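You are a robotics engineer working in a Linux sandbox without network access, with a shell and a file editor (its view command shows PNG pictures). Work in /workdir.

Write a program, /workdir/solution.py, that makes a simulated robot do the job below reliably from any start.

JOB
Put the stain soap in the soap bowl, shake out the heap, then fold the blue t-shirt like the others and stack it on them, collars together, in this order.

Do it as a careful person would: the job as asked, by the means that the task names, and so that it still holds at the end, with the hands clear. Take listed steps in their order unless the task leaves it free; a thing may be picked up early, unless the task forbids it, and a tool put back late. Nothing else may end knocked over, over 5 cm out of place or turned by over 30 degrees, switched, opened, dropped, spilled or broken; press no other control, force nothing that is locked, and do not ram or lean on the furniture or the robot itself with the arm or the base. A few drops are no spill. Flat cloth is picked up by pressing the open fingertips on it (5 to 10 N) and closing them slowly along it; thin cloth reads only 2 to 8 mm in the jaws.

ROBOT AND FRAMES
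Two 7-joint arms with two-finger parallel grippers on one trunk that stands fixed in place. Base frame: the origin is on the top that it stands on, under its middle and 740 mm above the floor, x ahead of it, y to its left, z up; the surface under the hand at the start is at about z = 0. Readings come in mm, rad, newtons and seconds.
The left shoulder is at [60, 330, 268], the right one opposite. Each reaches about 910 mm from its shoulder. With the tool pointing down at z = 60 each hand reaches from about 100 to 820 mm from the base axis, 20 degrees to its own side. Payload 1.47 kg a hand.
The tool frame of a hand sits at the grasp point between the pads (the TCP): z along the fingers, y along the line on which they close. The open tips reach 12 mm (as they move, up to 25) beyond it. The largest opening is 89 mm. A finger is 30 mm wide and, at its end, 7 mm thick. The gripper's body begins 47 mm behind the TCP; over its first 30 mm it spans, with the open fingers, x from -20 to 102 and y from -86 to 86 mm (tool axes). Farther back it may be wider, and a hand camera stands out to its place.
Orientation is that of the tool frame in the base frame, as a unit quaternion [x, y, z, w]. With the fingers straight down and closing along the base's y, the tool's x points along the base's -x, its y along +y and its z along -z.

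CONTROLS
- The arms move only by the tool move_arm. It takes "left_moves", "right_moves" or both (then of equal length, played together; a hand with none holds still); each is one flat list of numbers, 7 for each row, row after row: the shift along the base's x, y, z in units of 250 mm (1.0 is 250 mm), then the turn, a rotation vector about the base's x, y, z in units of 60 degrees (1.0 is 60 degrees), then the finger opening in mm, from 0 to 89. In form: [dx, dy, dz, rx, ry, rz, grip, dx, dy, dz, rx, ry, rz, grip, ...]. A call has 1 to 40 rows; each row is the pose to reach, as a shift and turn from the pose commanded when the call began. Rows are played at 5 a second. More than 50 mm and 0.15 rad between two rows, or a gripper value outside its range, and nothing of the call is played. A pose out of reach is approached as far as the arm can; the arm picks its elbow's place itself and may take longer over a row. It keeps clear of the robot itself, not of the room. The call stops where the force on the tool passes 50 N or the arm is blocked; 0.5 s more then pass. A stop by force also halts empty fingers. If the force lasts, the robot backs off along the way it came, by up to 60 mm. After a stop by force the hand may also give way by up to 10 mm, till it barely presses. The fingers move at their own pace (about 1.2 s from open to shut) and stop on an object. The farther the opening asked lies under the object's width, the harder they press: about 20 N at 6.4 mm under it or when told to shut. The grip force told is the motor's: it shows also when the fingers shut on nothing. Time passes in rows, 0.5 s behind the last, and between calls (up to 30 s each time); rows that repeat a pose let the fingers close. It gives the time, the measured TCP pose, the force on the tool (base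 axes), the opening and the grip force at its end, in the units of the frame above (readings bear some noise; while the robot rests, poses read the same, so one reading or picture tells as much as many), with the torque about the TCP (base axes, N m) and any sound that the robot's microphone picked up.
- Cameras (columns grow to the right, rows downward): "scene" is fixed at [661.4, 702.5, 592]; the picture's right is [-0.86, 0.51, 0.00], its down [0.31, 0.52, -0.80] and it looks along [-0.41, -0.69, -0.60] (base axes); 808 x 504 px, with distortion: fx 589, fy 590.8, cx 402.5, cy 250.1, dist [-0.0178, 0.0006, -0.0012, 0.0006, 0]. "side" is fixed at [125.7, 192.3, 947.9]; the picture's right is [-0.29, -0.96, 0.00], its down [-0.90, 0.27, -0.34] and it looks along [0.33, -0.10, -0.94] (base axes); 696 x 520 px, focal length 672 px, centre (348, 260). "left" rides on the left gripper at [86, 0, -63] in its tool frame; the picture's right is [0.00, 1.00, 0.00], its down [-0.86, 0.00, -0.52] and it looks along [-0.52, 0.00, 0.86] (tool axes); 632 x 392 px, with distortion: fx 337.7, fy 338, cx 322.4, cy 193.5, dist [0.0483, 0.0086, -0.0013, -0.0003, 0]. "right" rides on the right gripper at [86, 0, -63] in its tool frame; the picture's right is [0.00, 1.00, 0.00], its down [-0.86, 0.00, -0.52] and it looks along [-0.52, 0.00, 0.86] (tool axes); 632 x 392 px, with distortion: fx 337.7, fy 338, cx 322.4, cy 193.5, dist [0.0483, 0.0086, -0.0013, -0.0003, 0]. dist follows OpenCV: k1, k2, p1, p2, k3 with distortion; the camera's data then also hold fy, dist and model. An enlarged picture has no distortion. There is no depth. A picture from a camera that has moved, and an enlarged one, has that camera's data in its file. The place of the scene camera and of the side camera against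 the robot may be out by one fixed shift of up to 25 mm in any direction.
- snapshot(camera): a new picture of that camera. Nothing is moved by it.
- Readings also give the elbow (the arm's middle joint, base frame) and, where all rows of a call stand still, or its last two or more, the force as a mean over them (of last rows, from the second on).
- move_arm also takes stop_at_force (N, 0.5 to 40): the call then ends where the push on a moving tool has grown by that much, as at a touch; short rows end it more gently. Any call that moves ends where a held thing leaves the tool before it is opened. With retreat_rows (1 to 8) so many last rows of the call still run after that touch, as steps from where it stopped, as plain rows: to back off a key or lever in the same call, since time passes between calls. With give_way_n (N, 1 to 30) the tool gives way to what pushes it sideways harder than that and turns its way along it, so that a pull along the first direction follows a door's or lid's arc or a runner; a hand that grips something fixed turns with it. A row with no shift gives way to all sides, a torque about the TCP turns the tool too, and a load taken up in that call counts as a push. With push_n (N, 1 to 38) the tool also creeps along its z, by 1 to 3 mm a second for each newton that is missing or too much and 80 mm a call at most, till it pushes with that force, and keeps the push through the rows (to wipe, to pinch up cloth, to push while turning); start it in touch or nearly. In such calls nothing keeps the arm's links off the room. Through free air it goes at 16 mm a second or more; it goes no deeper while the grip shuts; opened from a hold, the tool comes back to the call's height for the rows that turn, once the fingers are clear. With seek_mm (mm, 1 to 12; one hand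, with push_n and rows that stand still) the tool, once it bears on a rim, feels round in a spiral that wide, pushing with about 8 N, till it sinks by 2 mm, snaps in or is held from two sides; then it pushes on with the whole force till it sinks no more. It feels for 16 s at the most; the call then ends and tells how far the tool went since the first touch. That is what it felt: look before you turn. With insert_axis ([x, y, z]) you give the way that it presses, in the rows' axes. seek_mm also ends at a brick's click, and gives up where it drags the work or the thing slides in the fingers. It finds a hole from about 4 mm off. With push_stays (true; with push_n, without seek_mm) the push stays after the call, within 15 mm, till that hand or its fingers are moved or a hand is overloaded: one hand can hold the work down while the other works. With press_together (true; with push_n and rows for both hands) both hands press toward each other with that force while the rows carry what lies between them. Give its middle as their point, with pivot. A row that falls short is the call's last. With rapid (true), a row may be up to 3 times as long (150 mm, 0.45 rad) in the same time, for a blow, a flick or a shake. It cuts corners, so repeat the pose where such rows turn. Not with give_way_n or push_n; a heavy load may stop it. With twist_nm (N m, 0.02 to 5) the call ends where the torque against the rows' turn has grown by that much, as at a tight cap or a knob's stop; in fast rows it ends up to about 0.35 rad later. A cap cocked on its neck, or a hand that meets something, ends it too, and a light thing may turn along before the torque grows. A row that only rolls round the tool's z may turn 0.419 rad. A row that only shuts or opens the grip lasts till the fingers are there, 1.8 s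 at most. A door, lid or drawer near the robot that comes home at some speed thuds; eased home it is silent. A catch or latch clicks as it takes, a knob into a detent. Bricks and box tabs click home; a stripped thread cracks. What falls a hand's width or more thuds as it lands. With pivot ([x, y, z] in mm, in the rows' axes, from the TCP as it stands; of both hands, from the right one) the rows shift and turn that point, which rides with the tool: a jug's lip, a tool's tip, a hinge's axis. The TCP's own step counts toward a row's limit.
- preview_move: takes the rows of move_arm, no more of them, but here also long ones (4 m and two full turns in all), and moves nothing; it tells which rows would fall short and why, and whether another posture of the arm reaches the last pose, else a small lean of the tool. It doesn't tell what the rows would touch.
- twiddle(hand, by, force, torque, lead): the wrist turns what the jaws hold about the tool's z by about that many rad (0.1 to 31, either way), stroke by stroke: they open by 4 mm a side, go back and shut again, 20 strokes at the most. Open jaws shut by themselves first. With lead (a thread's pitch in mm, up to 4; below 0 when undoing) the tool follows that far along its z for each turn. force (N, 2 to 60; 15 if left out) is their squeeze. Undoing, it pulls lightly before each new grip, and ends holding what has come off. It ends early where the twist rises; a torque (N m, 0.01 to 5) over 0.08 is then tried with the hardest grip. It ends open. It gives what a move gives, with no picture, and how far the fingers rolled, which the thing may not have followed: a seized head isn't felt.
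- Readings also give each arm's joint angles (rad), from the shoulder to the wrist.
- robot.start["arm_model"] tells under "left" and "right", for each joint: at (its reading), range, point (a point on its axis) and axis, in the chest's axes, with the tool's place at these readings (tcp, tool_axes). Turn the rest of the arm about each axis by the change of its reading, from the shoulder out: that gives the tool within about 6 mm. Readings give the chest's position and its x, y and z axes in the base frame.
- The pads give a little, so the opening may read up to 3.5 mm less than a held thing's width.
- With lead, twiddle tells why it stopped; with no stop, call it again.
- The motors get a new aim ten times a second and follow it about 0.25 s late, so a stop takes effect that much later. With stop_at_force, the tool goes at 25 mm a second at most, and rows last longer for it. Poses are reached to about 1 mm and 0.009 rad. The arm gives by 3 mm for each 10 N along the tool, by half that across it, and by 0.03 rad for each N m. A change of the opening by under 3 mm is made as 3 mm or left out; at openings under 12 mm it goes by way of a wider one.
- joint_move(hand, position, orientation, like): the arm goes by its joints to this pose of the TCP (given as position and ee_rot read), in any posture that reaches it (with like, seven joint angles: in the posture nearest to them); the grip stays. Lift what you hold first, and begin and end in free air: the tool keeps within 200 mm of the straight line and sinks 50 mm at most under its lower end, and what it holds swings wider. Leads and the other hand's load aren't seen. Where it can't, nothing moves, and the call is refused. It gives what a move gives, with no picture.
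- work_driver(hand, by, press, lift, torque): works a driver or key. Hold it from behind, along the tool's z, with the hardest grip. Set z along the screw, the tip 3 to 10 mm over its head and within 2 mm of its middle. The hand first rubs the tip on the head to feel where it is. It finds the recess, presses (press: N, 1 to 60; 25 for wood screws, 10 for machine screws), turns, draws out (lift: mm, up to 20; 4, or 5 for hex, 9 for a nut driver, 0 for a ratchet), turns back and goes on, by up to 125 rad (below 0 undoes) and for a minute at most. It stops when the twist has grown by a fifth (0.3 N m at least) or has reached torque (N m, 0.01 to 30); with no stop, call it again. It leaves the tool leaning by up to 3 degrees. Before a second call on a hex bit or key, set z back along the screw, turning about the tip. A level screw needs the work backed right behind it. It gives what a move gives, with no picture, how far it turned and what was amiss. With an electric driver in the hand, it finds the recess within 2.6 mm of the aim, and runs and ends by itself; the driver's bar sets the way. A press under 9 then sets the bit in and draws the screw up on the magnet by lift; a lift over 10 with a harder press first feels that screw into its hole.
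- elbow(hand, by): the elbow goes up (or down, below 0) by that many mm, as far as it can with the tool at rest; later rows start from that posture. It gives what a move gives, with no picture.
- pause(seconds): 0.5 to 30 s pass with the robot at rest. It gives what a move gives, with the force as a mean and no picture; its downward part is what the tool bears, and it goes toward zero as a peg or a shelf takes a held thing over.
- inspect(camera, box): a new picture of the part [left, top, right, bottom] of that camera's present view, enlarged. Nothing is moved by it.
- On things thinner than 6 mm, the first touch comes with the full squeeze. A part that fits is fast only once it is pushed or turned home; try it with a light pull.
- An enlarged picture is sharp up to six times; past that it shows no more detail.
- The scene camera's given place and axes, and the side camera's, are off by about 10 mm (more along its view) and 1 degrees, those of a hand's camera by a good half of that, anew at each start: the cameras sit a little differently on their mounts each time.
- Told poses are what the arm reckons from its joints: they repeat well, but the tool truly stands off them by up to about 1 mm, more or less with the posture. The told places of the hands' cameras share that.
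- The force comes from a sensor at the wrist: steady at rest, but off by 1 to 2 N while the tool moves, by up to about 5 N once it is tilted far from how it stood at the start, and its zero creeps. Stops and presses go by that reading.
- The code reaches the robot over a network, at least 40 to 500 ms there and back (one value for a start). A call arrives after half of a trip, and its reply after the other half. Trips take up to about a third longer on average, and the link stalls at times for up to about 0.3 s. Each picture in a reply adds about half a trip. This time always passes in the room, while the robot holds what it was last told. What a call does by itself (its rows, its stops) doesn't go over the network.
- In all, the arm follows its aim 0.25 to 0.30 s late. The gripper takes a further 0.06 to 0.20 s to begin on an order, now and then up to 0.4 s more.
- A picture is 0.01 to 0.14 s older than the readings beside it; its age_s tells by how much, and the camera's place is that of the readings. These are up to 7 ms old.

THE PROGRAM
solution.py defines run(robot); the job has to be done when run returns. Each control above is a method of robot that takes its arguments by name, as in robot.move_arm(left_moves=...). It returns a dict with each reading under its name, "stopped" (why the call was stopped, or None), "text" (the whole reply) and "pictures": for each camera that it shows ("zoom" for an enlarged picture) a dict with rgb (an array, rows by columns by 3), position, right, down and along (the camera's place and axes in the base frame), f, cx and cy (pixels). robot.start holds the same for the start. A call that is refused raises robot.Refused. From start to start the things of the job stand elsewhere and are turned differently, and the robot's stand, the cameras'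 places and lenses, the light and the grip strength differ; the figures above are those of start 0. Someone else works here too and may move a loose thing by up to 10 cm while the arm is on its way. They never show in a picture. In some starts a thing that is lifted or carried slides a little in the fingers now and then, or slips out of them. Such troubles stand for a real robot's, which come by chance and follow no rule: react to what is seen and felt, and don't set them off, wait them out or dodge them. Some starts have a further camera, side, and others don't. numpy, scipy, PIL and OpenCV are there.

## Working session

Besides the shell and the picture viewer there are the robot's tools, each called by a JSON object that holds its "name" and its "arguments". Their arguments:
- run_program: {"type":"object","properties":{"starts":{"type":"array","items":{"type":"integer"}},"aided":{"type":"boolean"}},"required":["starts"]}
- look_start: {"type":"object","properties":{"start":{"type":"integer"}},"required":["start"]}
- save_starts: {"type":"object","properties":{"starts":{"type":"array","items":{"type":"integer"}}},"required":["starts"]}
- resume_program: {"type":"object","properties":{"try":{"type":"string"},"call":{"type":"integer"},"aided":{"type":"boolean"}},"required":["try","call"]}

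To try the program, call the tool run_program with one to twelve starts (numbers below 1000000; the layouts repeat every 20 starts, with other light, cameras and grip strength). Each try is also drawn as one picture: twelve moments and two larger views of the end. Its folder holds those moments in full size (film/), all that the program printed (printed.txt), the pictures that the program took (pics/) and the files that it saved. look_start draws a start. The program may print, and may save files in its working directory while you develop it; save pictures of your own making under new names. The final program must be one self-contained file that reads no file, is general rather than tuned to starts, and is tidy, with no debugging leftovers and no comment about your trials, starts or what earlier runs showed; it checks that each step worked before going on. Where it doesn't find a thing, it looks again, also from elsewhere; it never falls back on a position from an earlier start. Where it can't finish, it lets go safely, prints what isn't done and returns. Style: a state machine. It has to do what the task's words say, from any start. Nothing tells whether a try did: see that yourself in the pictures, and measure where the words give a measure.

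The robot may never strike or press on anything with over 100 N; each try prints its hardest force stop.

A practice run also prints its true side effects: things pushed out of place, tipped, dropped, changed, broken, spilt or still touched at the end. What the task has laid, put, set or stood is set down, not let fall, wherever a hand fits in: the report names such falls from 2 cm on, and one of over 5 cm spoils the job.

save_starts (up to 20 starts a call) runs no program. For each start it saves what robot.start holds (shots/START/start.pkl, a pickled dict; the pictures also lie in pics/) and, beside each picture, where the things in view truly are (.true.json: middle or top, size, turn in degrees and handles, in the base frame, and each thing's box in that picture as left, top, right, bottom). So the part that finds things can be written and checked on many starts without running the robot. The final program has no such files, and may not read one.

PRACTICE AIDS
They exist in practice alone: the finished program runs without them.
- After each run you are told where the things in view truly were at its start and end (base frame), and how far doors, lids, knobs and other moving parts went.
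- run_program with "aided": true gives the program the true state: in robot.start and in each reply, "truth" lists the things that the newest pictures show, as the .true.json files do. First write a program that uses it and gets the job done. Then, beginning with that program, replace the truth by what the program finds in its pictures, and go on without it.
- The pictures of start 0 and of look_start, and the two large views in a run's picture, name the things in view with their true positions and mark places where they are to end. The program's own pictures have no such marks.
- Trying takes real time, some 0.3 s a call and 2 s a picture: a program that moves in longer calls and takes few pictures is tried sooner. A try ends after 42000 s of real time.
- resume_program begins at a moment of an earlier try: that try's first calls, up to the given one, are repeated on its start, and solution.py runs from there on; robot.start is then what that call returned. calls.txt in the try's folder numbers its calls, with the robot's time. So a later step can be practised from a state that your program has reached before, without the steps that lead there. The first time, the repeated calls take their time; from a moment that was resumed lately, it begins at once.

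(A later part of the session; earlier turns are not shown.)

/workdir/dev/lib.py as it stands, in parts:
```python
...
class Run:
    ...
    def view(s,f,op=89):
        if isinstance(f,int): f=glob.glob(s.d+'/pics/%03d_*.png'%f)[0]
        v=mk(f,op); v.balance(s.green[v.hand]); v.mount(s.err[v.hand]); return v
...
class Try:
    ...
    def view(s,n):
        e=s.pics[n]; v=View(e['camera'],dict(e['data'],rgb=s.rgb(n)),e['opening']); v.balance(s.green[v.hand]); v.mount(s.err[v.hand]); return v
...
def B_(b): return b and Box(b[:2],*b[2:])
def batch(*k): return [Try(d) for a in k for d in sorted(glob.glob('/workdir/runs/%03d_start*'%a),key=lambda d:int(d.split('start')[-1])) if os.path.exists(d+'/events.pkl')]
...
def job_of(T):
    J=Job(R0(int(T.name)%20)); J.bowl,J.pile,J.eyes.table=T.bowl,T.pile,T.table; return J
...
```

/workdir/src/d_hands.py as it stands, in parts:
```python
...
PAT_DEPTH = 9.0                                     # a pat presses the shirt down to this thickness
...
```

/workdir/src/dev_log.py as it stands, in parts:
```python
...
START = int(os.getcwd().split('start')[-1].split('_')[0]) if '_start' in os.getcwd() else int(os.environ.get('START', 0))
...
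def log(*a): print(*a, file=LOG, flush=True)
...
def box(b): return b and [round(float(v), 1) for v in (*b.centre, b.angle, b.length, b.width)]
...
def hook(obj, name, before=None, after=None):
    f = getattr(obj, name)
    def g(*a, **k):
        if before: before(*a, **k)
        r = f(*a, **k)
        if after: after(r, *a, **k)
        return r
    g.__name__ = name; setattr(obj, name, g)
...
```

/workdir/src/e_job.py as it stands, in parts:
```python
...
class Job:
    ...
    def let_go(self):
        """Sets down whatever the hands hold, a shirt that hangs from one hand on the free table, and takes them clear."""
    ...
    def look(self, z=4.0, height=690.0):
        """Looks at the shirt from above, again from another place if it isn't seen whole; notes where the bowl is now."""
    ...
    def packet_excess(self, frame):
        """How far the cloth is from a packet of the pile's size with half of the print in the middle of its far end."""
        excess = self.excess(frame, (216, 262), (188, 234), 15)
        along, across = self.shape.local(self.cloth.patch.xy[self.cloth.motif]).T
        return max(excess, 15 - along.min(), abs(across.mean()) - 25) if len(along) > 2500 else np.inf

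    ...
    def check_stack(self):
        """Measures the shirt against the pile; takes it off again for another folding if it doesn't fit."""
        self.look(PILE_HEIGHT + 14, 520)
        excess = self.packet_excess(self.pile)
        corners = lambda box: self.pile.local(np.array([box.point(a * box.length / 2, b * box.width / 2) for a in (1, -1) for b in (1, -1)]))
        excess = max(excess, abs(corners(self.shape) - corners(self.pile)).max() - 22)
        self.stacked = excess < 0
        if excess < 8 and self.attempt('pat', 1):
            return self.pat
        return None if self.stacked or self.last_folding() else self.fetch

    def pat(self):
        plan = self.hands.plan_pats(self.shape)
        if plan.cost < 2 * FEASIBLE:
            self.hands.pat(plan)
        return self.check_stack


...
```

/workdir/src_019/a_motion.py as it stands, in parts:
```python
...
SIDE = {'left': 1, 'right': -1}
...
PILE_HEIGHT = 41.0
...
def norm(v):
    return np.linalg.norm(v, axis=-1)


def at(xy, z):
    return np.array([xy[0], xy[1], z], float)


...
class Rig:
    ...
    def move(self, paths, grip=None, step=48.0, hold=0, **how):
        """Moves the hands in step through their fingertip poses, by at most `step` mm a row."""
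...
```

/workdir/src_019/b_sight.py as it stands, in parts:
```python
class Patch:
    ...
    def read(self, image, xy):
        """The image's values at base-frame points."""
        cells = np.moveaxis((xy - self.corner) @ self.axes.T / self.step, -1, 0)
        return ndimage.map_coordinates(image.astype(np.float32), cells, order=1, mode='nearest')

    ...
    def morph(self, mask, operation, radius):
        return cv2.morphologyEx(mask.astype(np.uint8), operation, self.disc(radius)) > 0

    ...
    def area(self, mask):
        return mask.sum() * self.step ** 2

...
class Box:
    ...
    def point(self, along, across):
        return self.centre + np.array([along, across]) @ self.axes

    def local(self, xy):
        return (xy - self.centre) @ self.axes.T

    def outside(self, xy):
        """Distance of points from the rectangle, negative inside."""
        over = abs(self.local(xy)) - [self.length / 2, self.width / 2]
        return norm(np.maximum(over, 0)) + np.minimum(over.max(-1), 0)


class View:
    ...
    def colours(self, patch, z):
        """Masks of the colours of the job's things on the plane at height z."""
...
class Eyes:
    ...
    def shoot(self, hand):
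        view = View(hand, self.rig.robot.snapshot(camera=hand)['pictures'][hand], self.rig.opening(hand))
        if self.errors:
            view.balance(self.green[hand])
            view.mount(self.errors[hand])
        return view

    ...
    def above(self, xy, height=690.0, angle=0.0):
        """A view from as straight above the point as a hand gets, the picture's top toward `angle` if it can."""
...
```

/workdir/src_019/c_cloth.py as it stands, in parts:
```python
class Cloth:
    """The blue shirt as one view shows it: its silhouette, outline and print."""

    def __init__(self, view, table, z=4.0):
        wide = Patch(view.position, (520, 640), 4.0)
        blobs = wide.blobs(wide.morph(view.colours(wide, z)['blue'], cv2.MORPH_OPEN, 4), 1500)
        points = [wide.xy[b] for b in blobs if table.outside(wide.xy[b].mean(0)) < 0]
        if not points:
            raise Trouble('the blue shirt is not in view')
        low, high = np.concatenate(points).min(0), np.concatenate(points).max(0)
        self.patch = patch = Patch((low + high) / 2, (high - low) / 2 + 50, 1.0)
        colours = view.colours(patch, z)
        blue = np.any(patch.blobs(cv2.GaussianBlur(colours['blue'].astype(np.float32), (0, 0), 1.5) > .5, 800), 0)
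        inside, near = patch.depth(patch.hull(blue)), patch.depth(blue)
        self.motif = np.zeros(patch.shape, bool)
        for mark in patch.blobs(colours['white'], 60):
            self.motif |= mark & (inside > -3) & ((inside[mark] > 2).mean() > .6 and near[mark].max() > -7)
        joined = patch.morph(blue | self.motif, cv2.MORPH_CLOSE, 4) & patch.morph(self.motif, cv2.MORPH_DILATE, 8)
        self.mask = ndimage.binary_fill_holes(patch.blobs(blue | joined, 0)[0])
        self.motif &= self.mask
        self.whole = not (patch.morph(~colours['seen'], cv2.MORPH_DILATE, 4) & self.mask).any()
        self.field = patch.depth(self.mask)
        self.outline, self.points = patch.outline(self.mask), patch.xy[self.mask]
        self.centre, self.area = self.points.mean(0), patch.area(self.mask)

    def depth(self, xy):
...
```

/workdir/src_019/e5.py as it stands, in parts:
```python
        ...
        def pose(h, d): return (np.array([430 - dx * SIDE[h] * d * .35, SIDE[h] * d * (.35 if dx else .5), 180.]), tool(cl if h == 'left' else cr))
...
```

```bash
cd /workdir && python - <<'EOF'
def sub(f,a,b):
    s=open(f).read(); assert s.count(a)==1,(f,a,s.count(a)); open(f,'w').write(s.replace(a,b))
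e='src/e_job.py'
sub('src/b_sight.py','''    def local(self, xy):
''','''    def corners(self):
        return np.array([self.point(a * self.length / 2, b * self.width / 2) for a in (1, -1) for b in (1, -1)])

    def local(self, xy):
''')
sub('src/c_cloth.py','''its silhouette, outline and print."""''','''its silhouette, outline and print, and what shows of the red shirt beside it."""''')
sub('src/c_cloth.py','''        self.centre, self.area = self.points.mean(0), patch.area(self.mask)
''','''        self.centre = self.points.mean(0)
        self.red = patch.xy[patch.morph(colours['red'], cv2.MORPH_OPEN, 4) & (table.outside(patch.xy) < -20)]
''')
sub(e,'''        """Measures the shirt against the pile; takes it off again for another folding if it doesn't fit."""
        self.look(PILE_HEIGHT + 14, 520)
        excess = self.packet_excess(self.pile)
        corners = lambda box: self.pile.local(np.array([box.point(a * box.length / 2, b * box.width / 2) for a in (1, -1) for b in (1, -1)]))
        excess = max(excess, abs(corners(self.shape) - corners(self.pile)).max() - 22)
''','''        """Measures the shirt against the pile, before and after patting; takes it off for another folding if it doesn't fit."""
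        cloth, pile = self.look(PILE_HEIGHT + 14, 520), self.pile
        excess = self.packet_excess(pile)
        off = abs(pile.local(self.shape.corners()) - pile.local(pile.corners())).max()
        excess = max(excess, off - 24, self.shape.outside(cloth.red).max(initial=0) - 25)
''')
EOF
grep -n "\.area\b" src/[a-e]_*.py | grep -v "patch.area"; cat > dev/t_chk.py <<'EOF'
exec(open('/workdir/dev/lib.py').read())
for T in batch(*map(int,sys.argv[1:])):
    for m in [e for e in T.E if e['kind']=='measure' and e['state']=='check_stack']:
        l=[l for l in T.looks if l['n']<=m['n']][-1]; v=T.view(l['n']); J=job_of(T); J.pile=B_(m['pile']); J.cloth=Cloth(v,T.table,55); J.look=lambda *a: J.cloth
        r=J.check_stack(); print(T.name,J.stacked,r and r.__name__,'red %.0f'%J.shape.outside(J.cloth.red).max(initial=0),end=' | ')
EOF
python dev/t_chk.py 17 18 19 | fold -w 200
cat > src/v020.py <<'EOF'
def vary(J, R):
    global CAP, PAT_DEPTH
    CAP = 11000
    rig = J.rig
    if (START // 20 + START) % 2: PAT_DEPTH = 3.0
    log('PAT_DEPTH', PAT_DEPTH)
    def pair(tag, xy, height):
        R.tag = tag
        try:
            hand = J.eyes.above(xy, height).hand; base = at(rig.arms[hand].base, 0); p, t = rig.pose[hand]
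            spin = Rot.from_rotvec([0, 0, SIDE[hand] * .24 * height / max(norm((p - base)[:2]), 300)])
            rig.move({hand: [(base + spin.apply(p - base), spin * t)]}); J.eyes.shoot(hand); rig.move({hand: [(p, t)]})
        except Trouble as e: log('pair trouble', e)
        R.tag = ''
    def last(r):
        if r is not None: return
        pair('end', J.pile.centre, 380)
        try: J.pat()
        except Trouble as e: log('pat trouble', e); J.let_go()
        pair('pat', J.pile.centre, 380)
    hook(J, 'check_stack', after=last)
EOF
tools/build.sh v020 && (timeout 550 python dev/t_sol.py 12 2>&1 | grep -v "^  " | tail -22)
```

```text
102 True pat red 0 | 104 False pat red 2 | 106 True pat red 6 | 109 True pat red 0 | 111 True pat red 0 | 112 True pat red 0 | 113 True pat red 0 | 114 True pat red 0 | 117 True pat red 0 | 122 True p
at red 0 | 299 True pat red 0 | 300 True pat red 0 | 301 True pat red 14 | 302 False pat red 26 | 302 True pat red 0 | 303 False fetch red 18 | 303 True pat red 0 | 305 True pat red 0 | 307 True pat r
ed 0 | 308 True pat red 0 | 310 True pat red 0 | 312 True pat red 0 | 315 True pat red 0 | 316 True pat red 0 | 318 True pat red 0 | 321 True pat red 0 | 322 True pat red 0 | 323 True pat red 0 | 324 
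True pat red 0 | 326 True pat red 0 | 329 True pat red 0 | 331 True pat red 0 | 332 True pat red 5 | 333 True pat red 0 | 334 True pat red 0 | 337 True pat red 0 | 339 True pat red 0 | 1593 ../solution.py
take cost 15.6 {'right': ([343, 254, 4], 44, 20, '->', [338, -168, 24], [], ''), 'left': ([499, 252, 3], -46, 15, '->', [494, -170, 27], [], '')}
STATE check_packet n 115 t 252.0 real 31 05:23:12
MEASURE check_packet [415.8, -89.5, 89.3, 240.1, 201.6] out 6 excess -9 pile [835.4, 187.3, 97.9, 232.3, 207.6] rel [-216, 454]
STATE stack n 124 t 273.6 real 32 05:23:13
take cost 68.3 {'left': ([489, -185, 1], 2, 5, '->', [919, 126, 83], [3, 4, 2, -15, -29, -9, -34, -42, 9], 12), 'right': ([341, -182, 3], 169, 15, '->', [772, 107, 82], [8, -13, -9, 44, -58, -13, 50, -34, -17], 12)}
Trouble in stack: too little cloth in the jaws
let_go
STATE check_packet n 135 t 298.6 real 35 05:23:16
MEASURE check_packet [416.0, -89.7, 89.2, 240.8, 201.2] out 5 excess -10 pile [835.3, 187.3, 98.0, 232.3, 207.4] rel [-216, 454]
STATE stack n 142 t 312.2 real 36 05:23:17
take cost 68.4 {'left': ([489, -186, 1], 2, 5, '->', [919, 126, 83], [3, 4, 2, -15, -29, -9, -34, -42, 9], 12), 'right': ([341, -182, 3], 169, 15, '->', [772, 107, 82], [8, -13, -9, 44, -58, -13, 50, -33, -17], 12)}
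STATE check_stack n 152 t 337.8 real 40 05:23:21
MEASURE check_stack [837.3, 178.7, 97.8, 243.1, 204.0] out 6 excess -9 pile [835.3, 187.3, 98.0, 232.3, 207.4] rel [-9, -1]
STATE pat n 157 t 350.6 real 40 05:23:21
pat cost 18.6 ['left'] [8]
STATE check_stack n 162 t 372.2 real 41 05:23:21
MEASURE check_stack [837.0, 178.7, 97.8, 242.9, 204.3] out 6 excess -9 pile [835.3, 187.3, 98.0, 232.3, 207.4] rel [-9, 0]
STATE pat n 170 t 383.0 real 42 05:23:22
pat cost 18.7 ['left'] [8]
let_go
END 415.6 real 43
FAKE END 12 [-12, -1] [249, 208]
```

```bash
cd /workdir && ls && ls runs | tail -30 && wc -l src/*.py solution.py && cat tools/build.sh && cat src/v020.py
```

```text
__pycache__
dev
pics
runs
shots
solution.py
src
src_011
src_013
src_015
src_017
src_018
src_019
start0
tools
view
017_start113
017_start114
017_start117
017_start122
017_start132
017_start299
018_start300
018_start301
018_start302
018_start303
018_start305
018_start307
018_start308
018_start310
018_start312
018_start315
018_start316
018_start318
019_start321
019_start322
019_start323
019_start324
019_start326
019_start329
019_start331
019_start332
019_start333
019_start334
019_start337
019_start339
   371 src/a_motion.py
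   298 src/b_sight.py
   113 src/c_cloth.py
   261 src/d_hands.py
    81 src/dev_log.py
    22 src/dev_resume.py
   187 src/e4.py
    11 src/e5.py
   448 src/e_job.py
     5 src/v009.py
    15 src/v011.py
     7 src/v015.py
     9 src/v016.py
     7 src/v018.py
    41 src/v019.py
    21 src/v020.py
    13 src/vdry.py
     7 src/x1.py
     8 src/x2.py
    21 src/x3.py
  1593 solution.py
  3539 total
#!/bin/sh
# build.sh [variant]: joins the sources; with a variant, the development layer too
cd /workdir/src; cat a_motion.py b_sight.py c_cloth.py d_hands.py e_job.py > ../solution.py
[ -n "$1" ] && cat dev_log.py $1.py >> ../solution.py
wc -l ../solution.py
def vary(J, R):
    global CAP, PAT_DEPTH
    CAP = 11000
    rig = J.rig
    if (START // 20 + START) % 2: PAT_DEPTH = 3.0
    log('PAT_DEPTH', PAT_DEPTH)
    def pair(tag, xy, height):
        R.tag = tag
        try:
            hand = J.eyes.above(xy, height).hand; base = at(rig.arms[hand].base, 0); p, t = rig.pose[hand]
            spin = Rot.from_rotvec([0, 0, SIDE[hand] * .24 * height / max(norm((p - base)[:2]), 300)])
            rig.move({hand: [(base + spin.apply(p - base), spin * t)]}); J.eyes.shoot(hand); rig.move({hand: [(p, t)]})
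        except Trouble as e: log('pair trouble', e)
        R.tag = ''
    def last(r):
        if r is not None: return
        pair('end', J.pile.centre, 380)
        try: J.pat()
        except Trouble as e: log('pat trouble', e); J.let_go()
        pair('pat', J.pile.centre, 380)
    hook(J, 'check_stack', after=last)
```

```bash
cd /workdir && cat src/e_job.py
```

```text
# Half outlines, from the hands' end on, of the room needed by the flat shirt and by the shirt laid down by its sleeves.
FLAT = [(-30, 160), (0, 178), (250, 178), (280, 212), (365, 268), (450, 170), (490, 60)]
SHAKEN = [(-45, 225), (100, 215), (370, 185)]
HALF_WIDTH = 94.0                                   # of the shirt with its sides folded in


class Job:
    """The state machine. A state either looks and decides, or acts; it returns the next state, or None at the end."""
    MAX_STEPS, MAX_LIFTS, MAX_FOLDINGS = 90, 16, 3

    def __init__(self, robot):
        self.rig = Rig(robot)
        self.eyes, self.hands = Eyes(self.rig), Hands(self.rig)
        self.soap = self.bowl = self.pile = self.cloth = self.shirt_at = None
        self.spot = self.rough_spot = None          # where the shirt is to be folded, and where shaken out
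        self.frame = self.shape = None              # the hem's place and heading; the box of the folded shirt
        self.soap_done = self.hem_used = self.stacked = False
        self.count = collections.Counter()

    def run(self):
        state = self.survey
        after_trouble = {self.shake_out: self.size_up, self.turn_round: self.size_up, self.lay_flat: self.size_up,
                         self.fetch: self.size_up, self.fold_side: self.check_sides, self.fold_half: self.check_sides,
                         self.stack: self.check_packet, self.pat: self.check_stack}
        for _ in range(self.MAX_STEPS):
            try:
                state = state()
            except Trouble as trouble:
                print('Trouble in %s: %s' % (state.__name__, trouble))
                self.let_go()
                again = state in (self.size_up, self.check_sides, self.check_packet, self.check_stack) and self.attempt(state, 2)
                state = state if again else after_trouble.get(state, self.survey)
            if state is None:
                break
        self.let_go()
        for done, what in ((self.soap_done, 'the soap is not in its bowl'), (self.stacked, 'the blue shirt is not neatly on the pile')):
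            if not done:
                print('Not done:', what)

    def attempt(self, name, limit):
        self.count[name] += 1
        return self.count[name] <= limit

    def let_go(self):
        """Sets down whatever the hands hold, a shirt that hangs from one hand on the free table, and takes them clear."""
        rig = self.rig
        holding = [h for h in HANDS if rig.grip[h] < 14 and rig.opening(h) > rig.grip[h] + .8]
        upright = lambda hand: tool(heading(rig.pose[hand][1].apply([1, 0, 0])))

        def bring_back():
            if len(holding) == 1 and self.rough_spot and rig.pose[holding[0]][0][2] > 110:
                (hand,), self.shirt_at = holding, self.rough_spot.point(200, 0)
                rig.rest([OTHER[hand]])
                rig.move({hand: [(at(self.rough_spot.point(260, 0), rig.pose[hand][0][2]), rig.pose[hand][1]),
                                 (at(self.rough_spot.point(100, 0), 100), upright(hand))]})

        def lower():
            if holding and max(rig.pose[h][0][2] for h in holding) > 110:
                rig.move({h: [(at(rig.pose[h][0], 110), upright(h))] for h in holding})
            if holding and min(rig.pose[h][0][2] for h in holding) > 25:
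                rig.move({h: [touching(rig.pose[h][0], 6, rig.pose[h][1])] for h in holding}, stop_at_force=4)

        def open_up():
            for hand in holding:
                rig.set_grip([hand], min(rig.opening(hand) + 16, 89))

        def rise():
            low = [h for h in HANDS if rig.pose[h][0][2] < 110]
            if low:
                rig.shift(low, np.array([0, 0, 120.0]))

        for step in (bring_back, lower, open_up, rise, rig.rest):
            try:
                step()
            except Trouble as trouble:
                print('Trouble in letting go:', trouble)

    def survey(self):
        """Finds all the things from a round of views."""
        if not self.attempt('survey', 5):
            return None
        views, table = self.eyes.look_round(25 * (self.count['survey'] - 1)), self.eyes.table
        patch = Patch(table.centre, (table.length / 2, table.width / 2), 2.5, table.angle)
        blue = patch.blobs(sum(view.colours(patch, 20)['blue'].astype(int) for view in views) > 1, 8000)
        self.pile = find_pile(views, patch, table) or self.pile
        if not self.soap_done:
            self.bowl, self.soap = find_bowl(views, patch, table), find_soap(views, patch, table)
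        if self.bowl is None or not self.soap or not self.pile or not blue:
            return self.survey
        self.shirt_at = patch.xy[blue[0]].mean(0)
        self.soap_done = norm(self.soap.centre - self.bowl) < 35 or self.soap_done
        return self.choose_spots if self.soap_done else self.put_soap

    def plan_soap(self):
        soap, bowl, heap = self.soap, self.bowl, self.shirt_at
        across = unit(heading(bowl - soap.centre) + 90)
        vias = [(soap.centre + bowl) / 2 + k * across for k in (0, 80, -80, 160, -160)]
        via = min(vias, key=lambda p: max(220 - norm(p - heap), 0) + max(230 - p[0], 0) + max(self.eyes.table.outside(p) + 120, 0))
        passing = np.r_[np.linspace(soap.centre, via, 6)[1:], np.linspace(via, bowl, 6)]
        z = 110 if norm(passing - heap).min() > 170 else 185

        def options(hand, _):
            found = []
            for flip, (lean, cost), turn in itertools.product((0, 180), LEANS, (0, 45, -45, 90, -90, 135, -135)):
                first, middle, last = (tool(soap.angle + flip + k * turn, lean) for k in (0, .5, 1))
                grasp, inside = touching(soap.centre, 4, first), touching(bowl, 9, last)
                found.append(Option([backed(grasp, 185), grasp, (at(soap.centre, z), first), (at(via, z), middle),
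                                     backed(inside, 155), inside], cost + abs(turn) / 90))
            return found

        return self.rig.assign([soap], options)

    def put_soap(self):
        if not self.attempt('soap', 6):
            return None
        rig, plan = self.rig, self.plan_soap()
        (hand, option), = plan.options.items()
        _, (_, turn), lift, via, _, (_, last) = option.path
        rig.approach(plan, 72)
        for close in (False, True):
            seen = find_soap([self.eyes.shoot(hand)], Patch(self.soap.centre, 180, 1.5), self.eyes.table)
            if not seen or norm(seen.centre - self.soap.centre) > 12 or abs(wrap(seen.angle - self.soap.angle, 180)) > 14:
                rig.move({hand: [lift]})
                return self.check_soap
            if not close:
                self.soap = seen
                rig.move({hand: [backed(touching(seen.centre, 4, turn), 46)]}, step=40)
        grasp = touching(self.soap.centre, 4, turn)
        rig.move({hand: [grasp]}, stop_at_force=8)
        if rig.pose[hand][0][2] < grasp[0][2] + 10:
            rig.set_grip([hand], 10)
        try:
            if 18 < rig.opening(hand) < 55:
                rig.move({hand: [lift, via]})
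                self.lower_soap(hand, last)
        except Trouble as trouble:
            print('Trouble in carrying the soap:', trouble)
        self.let_go()
        return self.check_soap

    def lower_soap(self, hand, turn):
        """Finds the bowl under the hand and sets the soap down in it; after an early touch it looks once more."""
        rig = self.rig
        for last_try in (False, True):
            rig.move({hand: [backed(touching(self.bowl, 9, turn), 155)]})
            bowl = find_bowl([self.eyes.shoot(hand)], Patch(self.bowl, 200, 2.0), self.eyes.table)
            self.bowl = self.bowl if bowl is None else bowl
            inside = touching(self.bowl, 9, turn)
            rig.move({hand: [backed(inside, 40)]})
            rig.move({hand: [inside]}, stop_at_force=4)
            if last_try or rig.pose[hand][0][2] < inside[0][2] + 20:
                rig.set_grip([hand], min(rig.opening(hand) + 13, 89))
                return rig.move({hand: [backed(inside, 130)]})

    def check_soap(self):
        for place in (self.bowl, self.soap.centre):
            view, patch = self.eyes.above(place, 520), Patch(place, 400, 2.0)
            bowl, soap = find_bowl([view], patch, self.eyes.table), find_soap([view], patch, self.eyes.table)
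            self.bowl = self.bowl if bowl is None else bowl
            if soap:
                self.soap, self.soap_done = soap, norm(soap.centre - self.bowl) < 35
                return self.choose_spots if self.soap_done else self.put_soap
        return self.survey

    def look(self, z=4.0, height=690.0):
        """Looks at the shirt from above, again from another place if it isn't seen whole; notes where the bowl is now."""
        angle = self.frame.angle if self.frame else 0.0
        for turn in (0, 45, -45):
            view = self.eyes.above(self.shirt_at, height, angle + turn)
            self.cloth = Cloth(view, self.eyes.table, z)
            off, self.shirt_at = norm(self.cloth.centre - self.shirt_at), self.cloth.centre
            if self.cloth.whole and off < 150:
                break
            height = 690.0
        bowl = find_bowl([view], Patch(self.bowl, 220, 2.0), self.eyes.table)
        self.bowl = self.bowl if bowl is None else bowl
        return self.cloth

    def hazard(self, points):
        """The price of cloth at these points: off the table, or near the bowl, the pile or the robot's feet."""
        over = lambda x: np.maximum(x, 0).max(-1) ** 2 / 40
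        return (over(self.eyes.table.outside(points) + 5) + 2 * over(BOWL_RADIUS + 40 - norm(points - self.bowl))
                + over(25 - self.pile.outside(points)) + over(130 - norm(points))
                + sum(over(160 - norm(points - arm.base)) for arm in self.rig.arms.values()))

    def flap_jobs(self, frame, side, hem, sleeve, half=(HALF_WIDTH, HALF_WIDTH)):
        """The pinches that take the hem's corner and the sleeve over a line along the body."""
        out, jobs = side * frame.axes[1], []
        for point, beside, style, line in ((hem, -frame.axes[0], FLAP_HEM, half[0]), (sleeve, None, FLAP_SLEEVE, half[1])):
            pinch = self.hands.clear_of(style.pinch(point, out, beside))
            jobs.append((pinch, pinch[0] - (2 * ((pinch[0] - frame.centre) @ out - line) - style.loss) * out, style))
        return jobs

    @staticmethod
    def half_jobs(frame, length, shoulders):
        """The pinches that take both shoulders over to the hem."""
        jobs = []
        for side, shoulder in zip((1, -1), shoulders):
            pinch = HALF.pinch(shoulder, frame.axes[0], side * frame.axes[1])
            along, across = frame.local(pinch[0])
            jobs.append((pinch, frame.point(length - along + HALF.loss, across), HALF))
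        return jobs

    def plan_hem_lay(self, body, turn_over, spot, cloth=None):
        """Takes the hem's corners, with the hands swapped if the shirt is to be turned over."""
        pinches = []
        for side in (1, -1):
            corner = body.point(0, side * body.width / 2)
            if cloth:
                missing = (cloth.corner(body, 0, side * body.width / 2) - corner) @ body.axes.T * [1, -side]
                corner = corner + np.clip(missing - 2, 0, 20) * [1, -side] @ body.axes
            pinches.append(self.hands.clear_of(HEM_LAY.pinch(corner, -body.axes[0], side * body.axes[1])))
        return self.hands.plan_lay(pinches[::-1] if turn_over else pinches, spot, HEM_LAY, min(norm(pinches[0][0] - pinches[1][0]), 314))

    def best_place(self, half, angles, rehearse):
        """Where to lay the shirt: clear of everything, at an angle of low price, and with the steps from there in reach."""
        half = np.array(half, float)
        corners = np.r_[half, half[::-1] * [1, -1], half[:1]]
        outline = np.concatenate([np.linspace(a, b, 5) for a, b in zip(corners, corners[1:])])
        outline = np.r_[outline, outline[::2] * [1, .6], outline[::2] * [1, .2]]
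        places = np.stack(np.meshgrid(np.arange(150, 620, 10.0), np.arange(-340, 340, 10.0)), -1).reshape(-1, 2)
        found = []
        for angle, price in angles.items():
            points = places[:, None] + outline @ [unit(angle), unit(angle + 90)]
            cost = self.hazard(points) + price + (norm(points.mean(1) - [420, 0]) / 90) ** 2
            for _ in range(3):
                best = cost.argmin()
                found.append((cost[best], Box(places[best], angle, 0, HEM)))
                cost[norm(places - places[best]) < 45] = np.inf
        place, least = None, np.inf
        for cost, candidate in sorted(found, key=lambda f: f[0])[:24]:
            if cost + 10 < least:
                cost += rehearse(candidate, least - cost)
                place, least = (candidate, cost) if cost < least or not place else (place, least)
        return place

    def rehearse_folding(self, spot, budget):
        """What it would cost to lay and fold the shirt with its hem at the spot, as far as the budget goes."""
        hands, cost = self.hands, 0.0
        plans = [lambda: hands.plan_packet_pinch(spot, self.pile)]
        plans += [lambda: hands.plan_fold(self.half_jobs(spot, 480, [spot.point(455, side * HALF_WIDTH) for side in (1, -1)]))]
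        plans += [lambda side=side: hands.plan_fold(self.flap_jobs(spot, side, spot.point(0, side * 176), spot.point(365, side * 255)))
                  for side in (1, -1)]
        plans += [lambda: self.plan_hem_lay(Box(spot.point(330, 0), spot.angle + 180, 0, HEM), True, spot)]
        for plan in plans:
            cost += plan().cost if cost < budget else 0
        return cost

    def rehearse_hem_lay(self, place, length, face_up):
        """What it would cost to lay the shirt by its hem, once that length of it has been laid at the place by the other end."""
        return self.plan_hem_lay(Box(place.point(length, 0), place.angle + 180, 0, HEM), face_up, self.spot).cost

    def rehearse_shaking(self, place, _):
        pinches = [(place.point(200, side * 100), place.angle) for side in (1, -1)]
        return self.hands.plan_lay(pinches, place, HEAP).cost + self.rehearse_hem_lay(place, 340, True)

    def choose_spots(self):
        self.rig.obstacles = [(lambda xy: norm(xy - self.bowl) - BOWL_RADIUS, BOWL_HEIGHT), (lambda xy: self.pile.outside(xy), PILE_HEIGHT)]
        angles = range(-40, 101, 10)
        self.spot = self.best_place(FLAT, {a: (wrap(a - self.pile.angle) / 21) ** 2 for a in angles}, self.rehearse_folding)
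        self.rough_spot = self.best_place(SHAKEN, {a: (a / 20) ** 2 for a in angles}, self.rehearse_shaking)
        return self.size_up

    def size_up(self):
        """Looks at how the shirt lies and picks the step that suits it."""
        cloth = self.look(height=690.0 if self.frame else 450.0)
        if self.pile.outside(cloth.centre) < 0:
            return self.check_stack
        body = cloth.body()
        if body and not body.face_up and abs(wrap(body.angle - self.spot.angle)) < 35:
            neck, edges, slack = cloth.neck(body), cloth.edges(body, (60, 140, 220)), 6 * self.count['rough lay']
            if norm(neck - body.centre) > 482 - 2 * slack and (edges[1] + edges[-1]).min() > 340 - slack:
                self.frame = Box(body.centre, heading(neck - body.centre), norm(neck - body.centre), body.width)
                self.count['folding'] += 1
                for name in ('flap', 'half', 'carry', 'pat', 'rough lay'):
                    self.count[name] = 0
                return self.fold_side
            self.count['rough lay'] = min(self.count['rough lay'] + 1, 3)
        return self.open_out

    def open_out(self):
        """Has the shirt lifted: by its hem if that shows, but not twice running, since that rolls the hem up."""
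        if not self.attempt('lift', self.MAX_LIFTS):
            return None
        if not self.cloth.body():
            return self.shake_out
        return self.turn_round if self.hem_used else self.lay_flat

    def shake_out(self):
        """Lifts the shirt by two of its ends, or by the nearest points to them that are in reach; now and then by others."""
        cloth, pairs, plans = self.cloth, [], []
        self.count['shake'] += 1
        for a, b in cloth.tips()[self.count['shake'] % 4 == 0:][:3]:
            near = [(tip, point) for tip, other in ((a, b), (b, a)) for point in cloth.beside(other, tip)[:4]]
            pairs += [(a, b)] + sorted(near, key=lambda pair: min(norm(pair[1] - a), norm(pair[1] - b)))
        for rank, pair in enumerate(pairs):
            if cheapest(plans).cost > 12 + 5 * rank:
                pinches = [cloth.pinch(tip) for tip in pair]
                plans += [self.hands.plan_lay(order, self.rough_spot, HEAP) for order in (pinches, pinches[::-1])]
        return self.lay(cheapest(plans), self.rough_spot) if cheapest(plans).cost < 2 * FEASIBLE else self.fetch

    def fetch(self):
        """Brings the shirt to the middle with one hand, from the pile or from where two hands don't reach it."""
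        inner = self.cloth.points[self.cloth.depth(self.cloth.points) > min(25, self.cloth.field.max() - 3)]
        on_pile = self.pile.outside(inner) < -35
        inner = inner[on_pile if on_pile.any() else self.pile.outside(inner) > min(CLEAR, self.pile.outside(inner).max() - 3)]
        point = inner[norm(inner - self.rough_spot.point(150, 0)).argmin()]
        plan = self.hands.plan_fetch(point, PILE_HEIGHT * on_pile.any(), self.rough_spot)
        if plan.cost > 2 * FEASIBLE or not self.attempt('fetch', 5):
            return None
        self.frame, self.shirt_at = self.rough_spot, self.rough_spot.point(250, 0)
        self.hands.carry_out(plan)
        return self.survey if on_pile.any() else self.size_up

    def turn_round(self):
        """Lifts the shirt by the end opposite its hem and lays it so that the hands can take the hem without crossing."""
        body = self.cloth.body()
        pinches = [SHOULDER.pinch(self.cloth.end(body, side * 140, 1), body.axes[0]) for side in (1, -1)]
        length = max(body.local(point)[0] for point, _ in pinches)

        def cost_and_plan(place, budget=np.inf):
            found = [(np.inf, cheapest([]))]
            for order, face_up in ((pinches, not body.face_up), (pinches[::-1], body.face_up)):
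                after = self.rehearse_hem_lay(place, length, face_up)
                if after < min(budget, 2 * FEASIBLE):
                    plan = self.hands.plan_lay(order, place, SHOULDER, 280, min((length + 60) / 490, 1))
                    found.append((plan.cost + after, plan))
            return min(found, key=lambda pair: pair[0])

        place = self.best_place([(-45, 225), (100, 225), (length + 30, 185)], {a: 0 for a in range(-105, 106, 15)},
                                lambda place, budget: cost_and_plan(place, budget)[0])
        plan = cost_and_plan(place)[1]
        return self.lay(plan, place) if plan.cost < 2 * FEASIBLE else self.shake_out

    def lay_flat(self):
        """Lays the shirt face down by its hem."""
        body = self.cloth.body()
        plan = self.plan_hem_lay(body, body.face_up, self.spot, self.cloth)
        return self.lay(plan, self.spot) if plan.cost < 1.5 * FEASIBLE else self.turn_round

    def lay(self, plan, place):
        self.frame, self.shirt_at, self.hem_used = place, place.point(220, 0), place is self.spot
        self.hands.lay(plan, place)
        return self.size_up

    def sides_out(self):
        """The cloth's reach to each side along the body, and for each side whether its hem and its sleeve are still out."""
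        edges = self.cloth.edges(self.frame, np.linspace(25, self.frame.length - 60, 12))
        return edges, {side: (edges[side][0] > HALF_WIDTH + 38, edges[side][7:].max() > HALF_WIDTH + 48) for side in (1, -1)}

    def fold_side(self):
        """Folds in a side that is still out, with both hands at once where they can.

        The fold line follows the shirt's drift, and evens out the other side's width."""
        frame, (edges, out) = self.frame, self.sides_out()
        side = 1 if any(out[1]) else -1
        drift = np.clip(side * frame.local(self.cloth.neck(frame))[1], -16, 16)
        lacking = np.zeros(2) if any(out[-side]) else HALF_WIDTH - edges[-side][[1, -2]] - drift
        jobs = self.flap_jobs(frame, side, frame.point(0, side * edges[side][0]), self.cloth.sleeve(frame, side),
                              HALF_WIDTH + drift + np.clip(lacking / 2, -8, 8))
        jobs = [job for job, needed in zip(jobs, out[side]) if needed]
        plan = self.hands.plan_fold(jobs)
        if plan.cost > 1.5 * FEASIBLE:
            plan = self.hands.plan_fold(jobs[-1:])
        if plan.cost > 1.5 * FEASIBLE:
            return self.open_out
        self.shirt_at = frame.point(frame.length / 2, 0)
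        self.hands.carry_out(plan)
        return self.check_sides

    def excess(self, frame, lengths, widths, beyond):
        """Puts a box round the cloth; tells by how much it misses these sizes, or cloth sticks out farther than `beyond`."""
        box = self.shape = square_up(self.cloth.patch, self.cloth.mask, frame.angle)
        return max(lengths[0] - box.length, box.length - lengths[1], widths[0] - box.width, box.width - widths[1],
                   box.outside(self.cloth.outline).max() - beyond)

    def last_folding(self):
        return self.count['folding'] >= self.MAX_FOLDINGS or self.count['lift'] > self.MAX_LIFTS - 3

    def good_enough(self, excess):
        """Whether to go on with a fold; when the tries run out, a nearly right one has to do."""
        return excess < 15 * self.last_folding()

    def check_sides(self):
        cloth, frame = self.look(6), self.frame
        if norm(cloth.neck(frame) - frame.point(frame.length, 0)) > 35:
            return self.size_up
        if np.any(list(self.sides_out()[1].values())):
            return self.fold_side if self.attempt('flap', 4) else self.open_out
        neat = self.good_enough(self.excess(frame, (450, 510), (165, 228), 22))
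        return self.fold_half if neat and self.attempt('half', 3) else self.open_out

    def fold_half(self):
        cloth, strip = self.cloth, self.shape
        frame = Box(strip.point(-strip.length / 2, 0), strip.angle, 0, strip.width)
        length = frame.local(cloth.neck(frame))[0]
        plan = self.hands.plan_fold(self.half_jobs(frame, length, [cloth.corner(frame, length - 25, side * strip.width / 2) for side in (1, -1)]))
        if plan.cost > 1.5 * FEASIBLE:
            return self.open_out
        self.hands.carry_out(plan)
        self.shirt_at = frame.point(length / 4, 0)
        return self.check_packet

    def packet_excess(self, frame):
        """How far the cloth is from a packet of the pile's size with half of the print in the middle of its far end."""
        excess = self.excess(frame, (216, 262), (188, 234), 15)
        along, across = self.shape.local(self.cloth.patch.xy[self.cloth.motif]).T
        return max(excess, 15 - along.min(), abs(across.mean()) - 25) if len(along) > 2500 else np.inf

    def check_packet(self):
        """Looks once more at the pile, and then at the folded shirt."""
        view = self.eyes.above(self.pile.centre, 520)
        self.pile = find_pile([view], Patch(self.pile.centre, 300, 2.0), self.eyes.table) or self.pile
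        if self.pile.outside(self.look(14, 520).centre) < 0:
            return self.check_stack
        return self.stack if self.good_enough(self.packet_excess(self.frame)) and self.attempt('carry', 3) else self.size_up

    def stack(self):
        packet = self.shape
        plan = self.hands.plan_carry(packet, {side: self.cloth.end(packet, side * HOLD, -1) for side in (1, -1)}, self.pile)
        if plan.cost > 4 * FEASIBLE:
            return None
        self.hands.carry_out(plan, pause=6, least=ALL_LAYERS if self.count['carry'] == 1 else ANY_CLOTH)
        self.frame, self.shirt_at = self.pile, self.pile.centre
        return self.check_stack

    def check_stack(self):
        """Measures the shirt against the pile, before and after patting; takes it off for another folding if it doesn't fit."""
        cloth, pile = self.look(PILE_HEIGHT + 14, 520), self.pile
        excess = self.packet_excess(pile)
        off = abs(pile.local(self.shape.corners()) - pile.local(pile.corners())).max()
        excess = max(excess, off - 24, self.shape.outside(cloth.red).max(initial=0) - 25)
        self.stacked = excess < 0
        if excess < 8 and self.attempt('pat', 1):
            return self.pat
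        return None if self.stacked or self.last_folding() else self.fetch

    def pat(self):
        plan = self.hands.plan_pats(self.shape)
        if plan.cost < 2 * FEASIBLE:
            self.hands.pat(plan)
        return self.check_stack


def run(robot):
    Job(robot).run()
```

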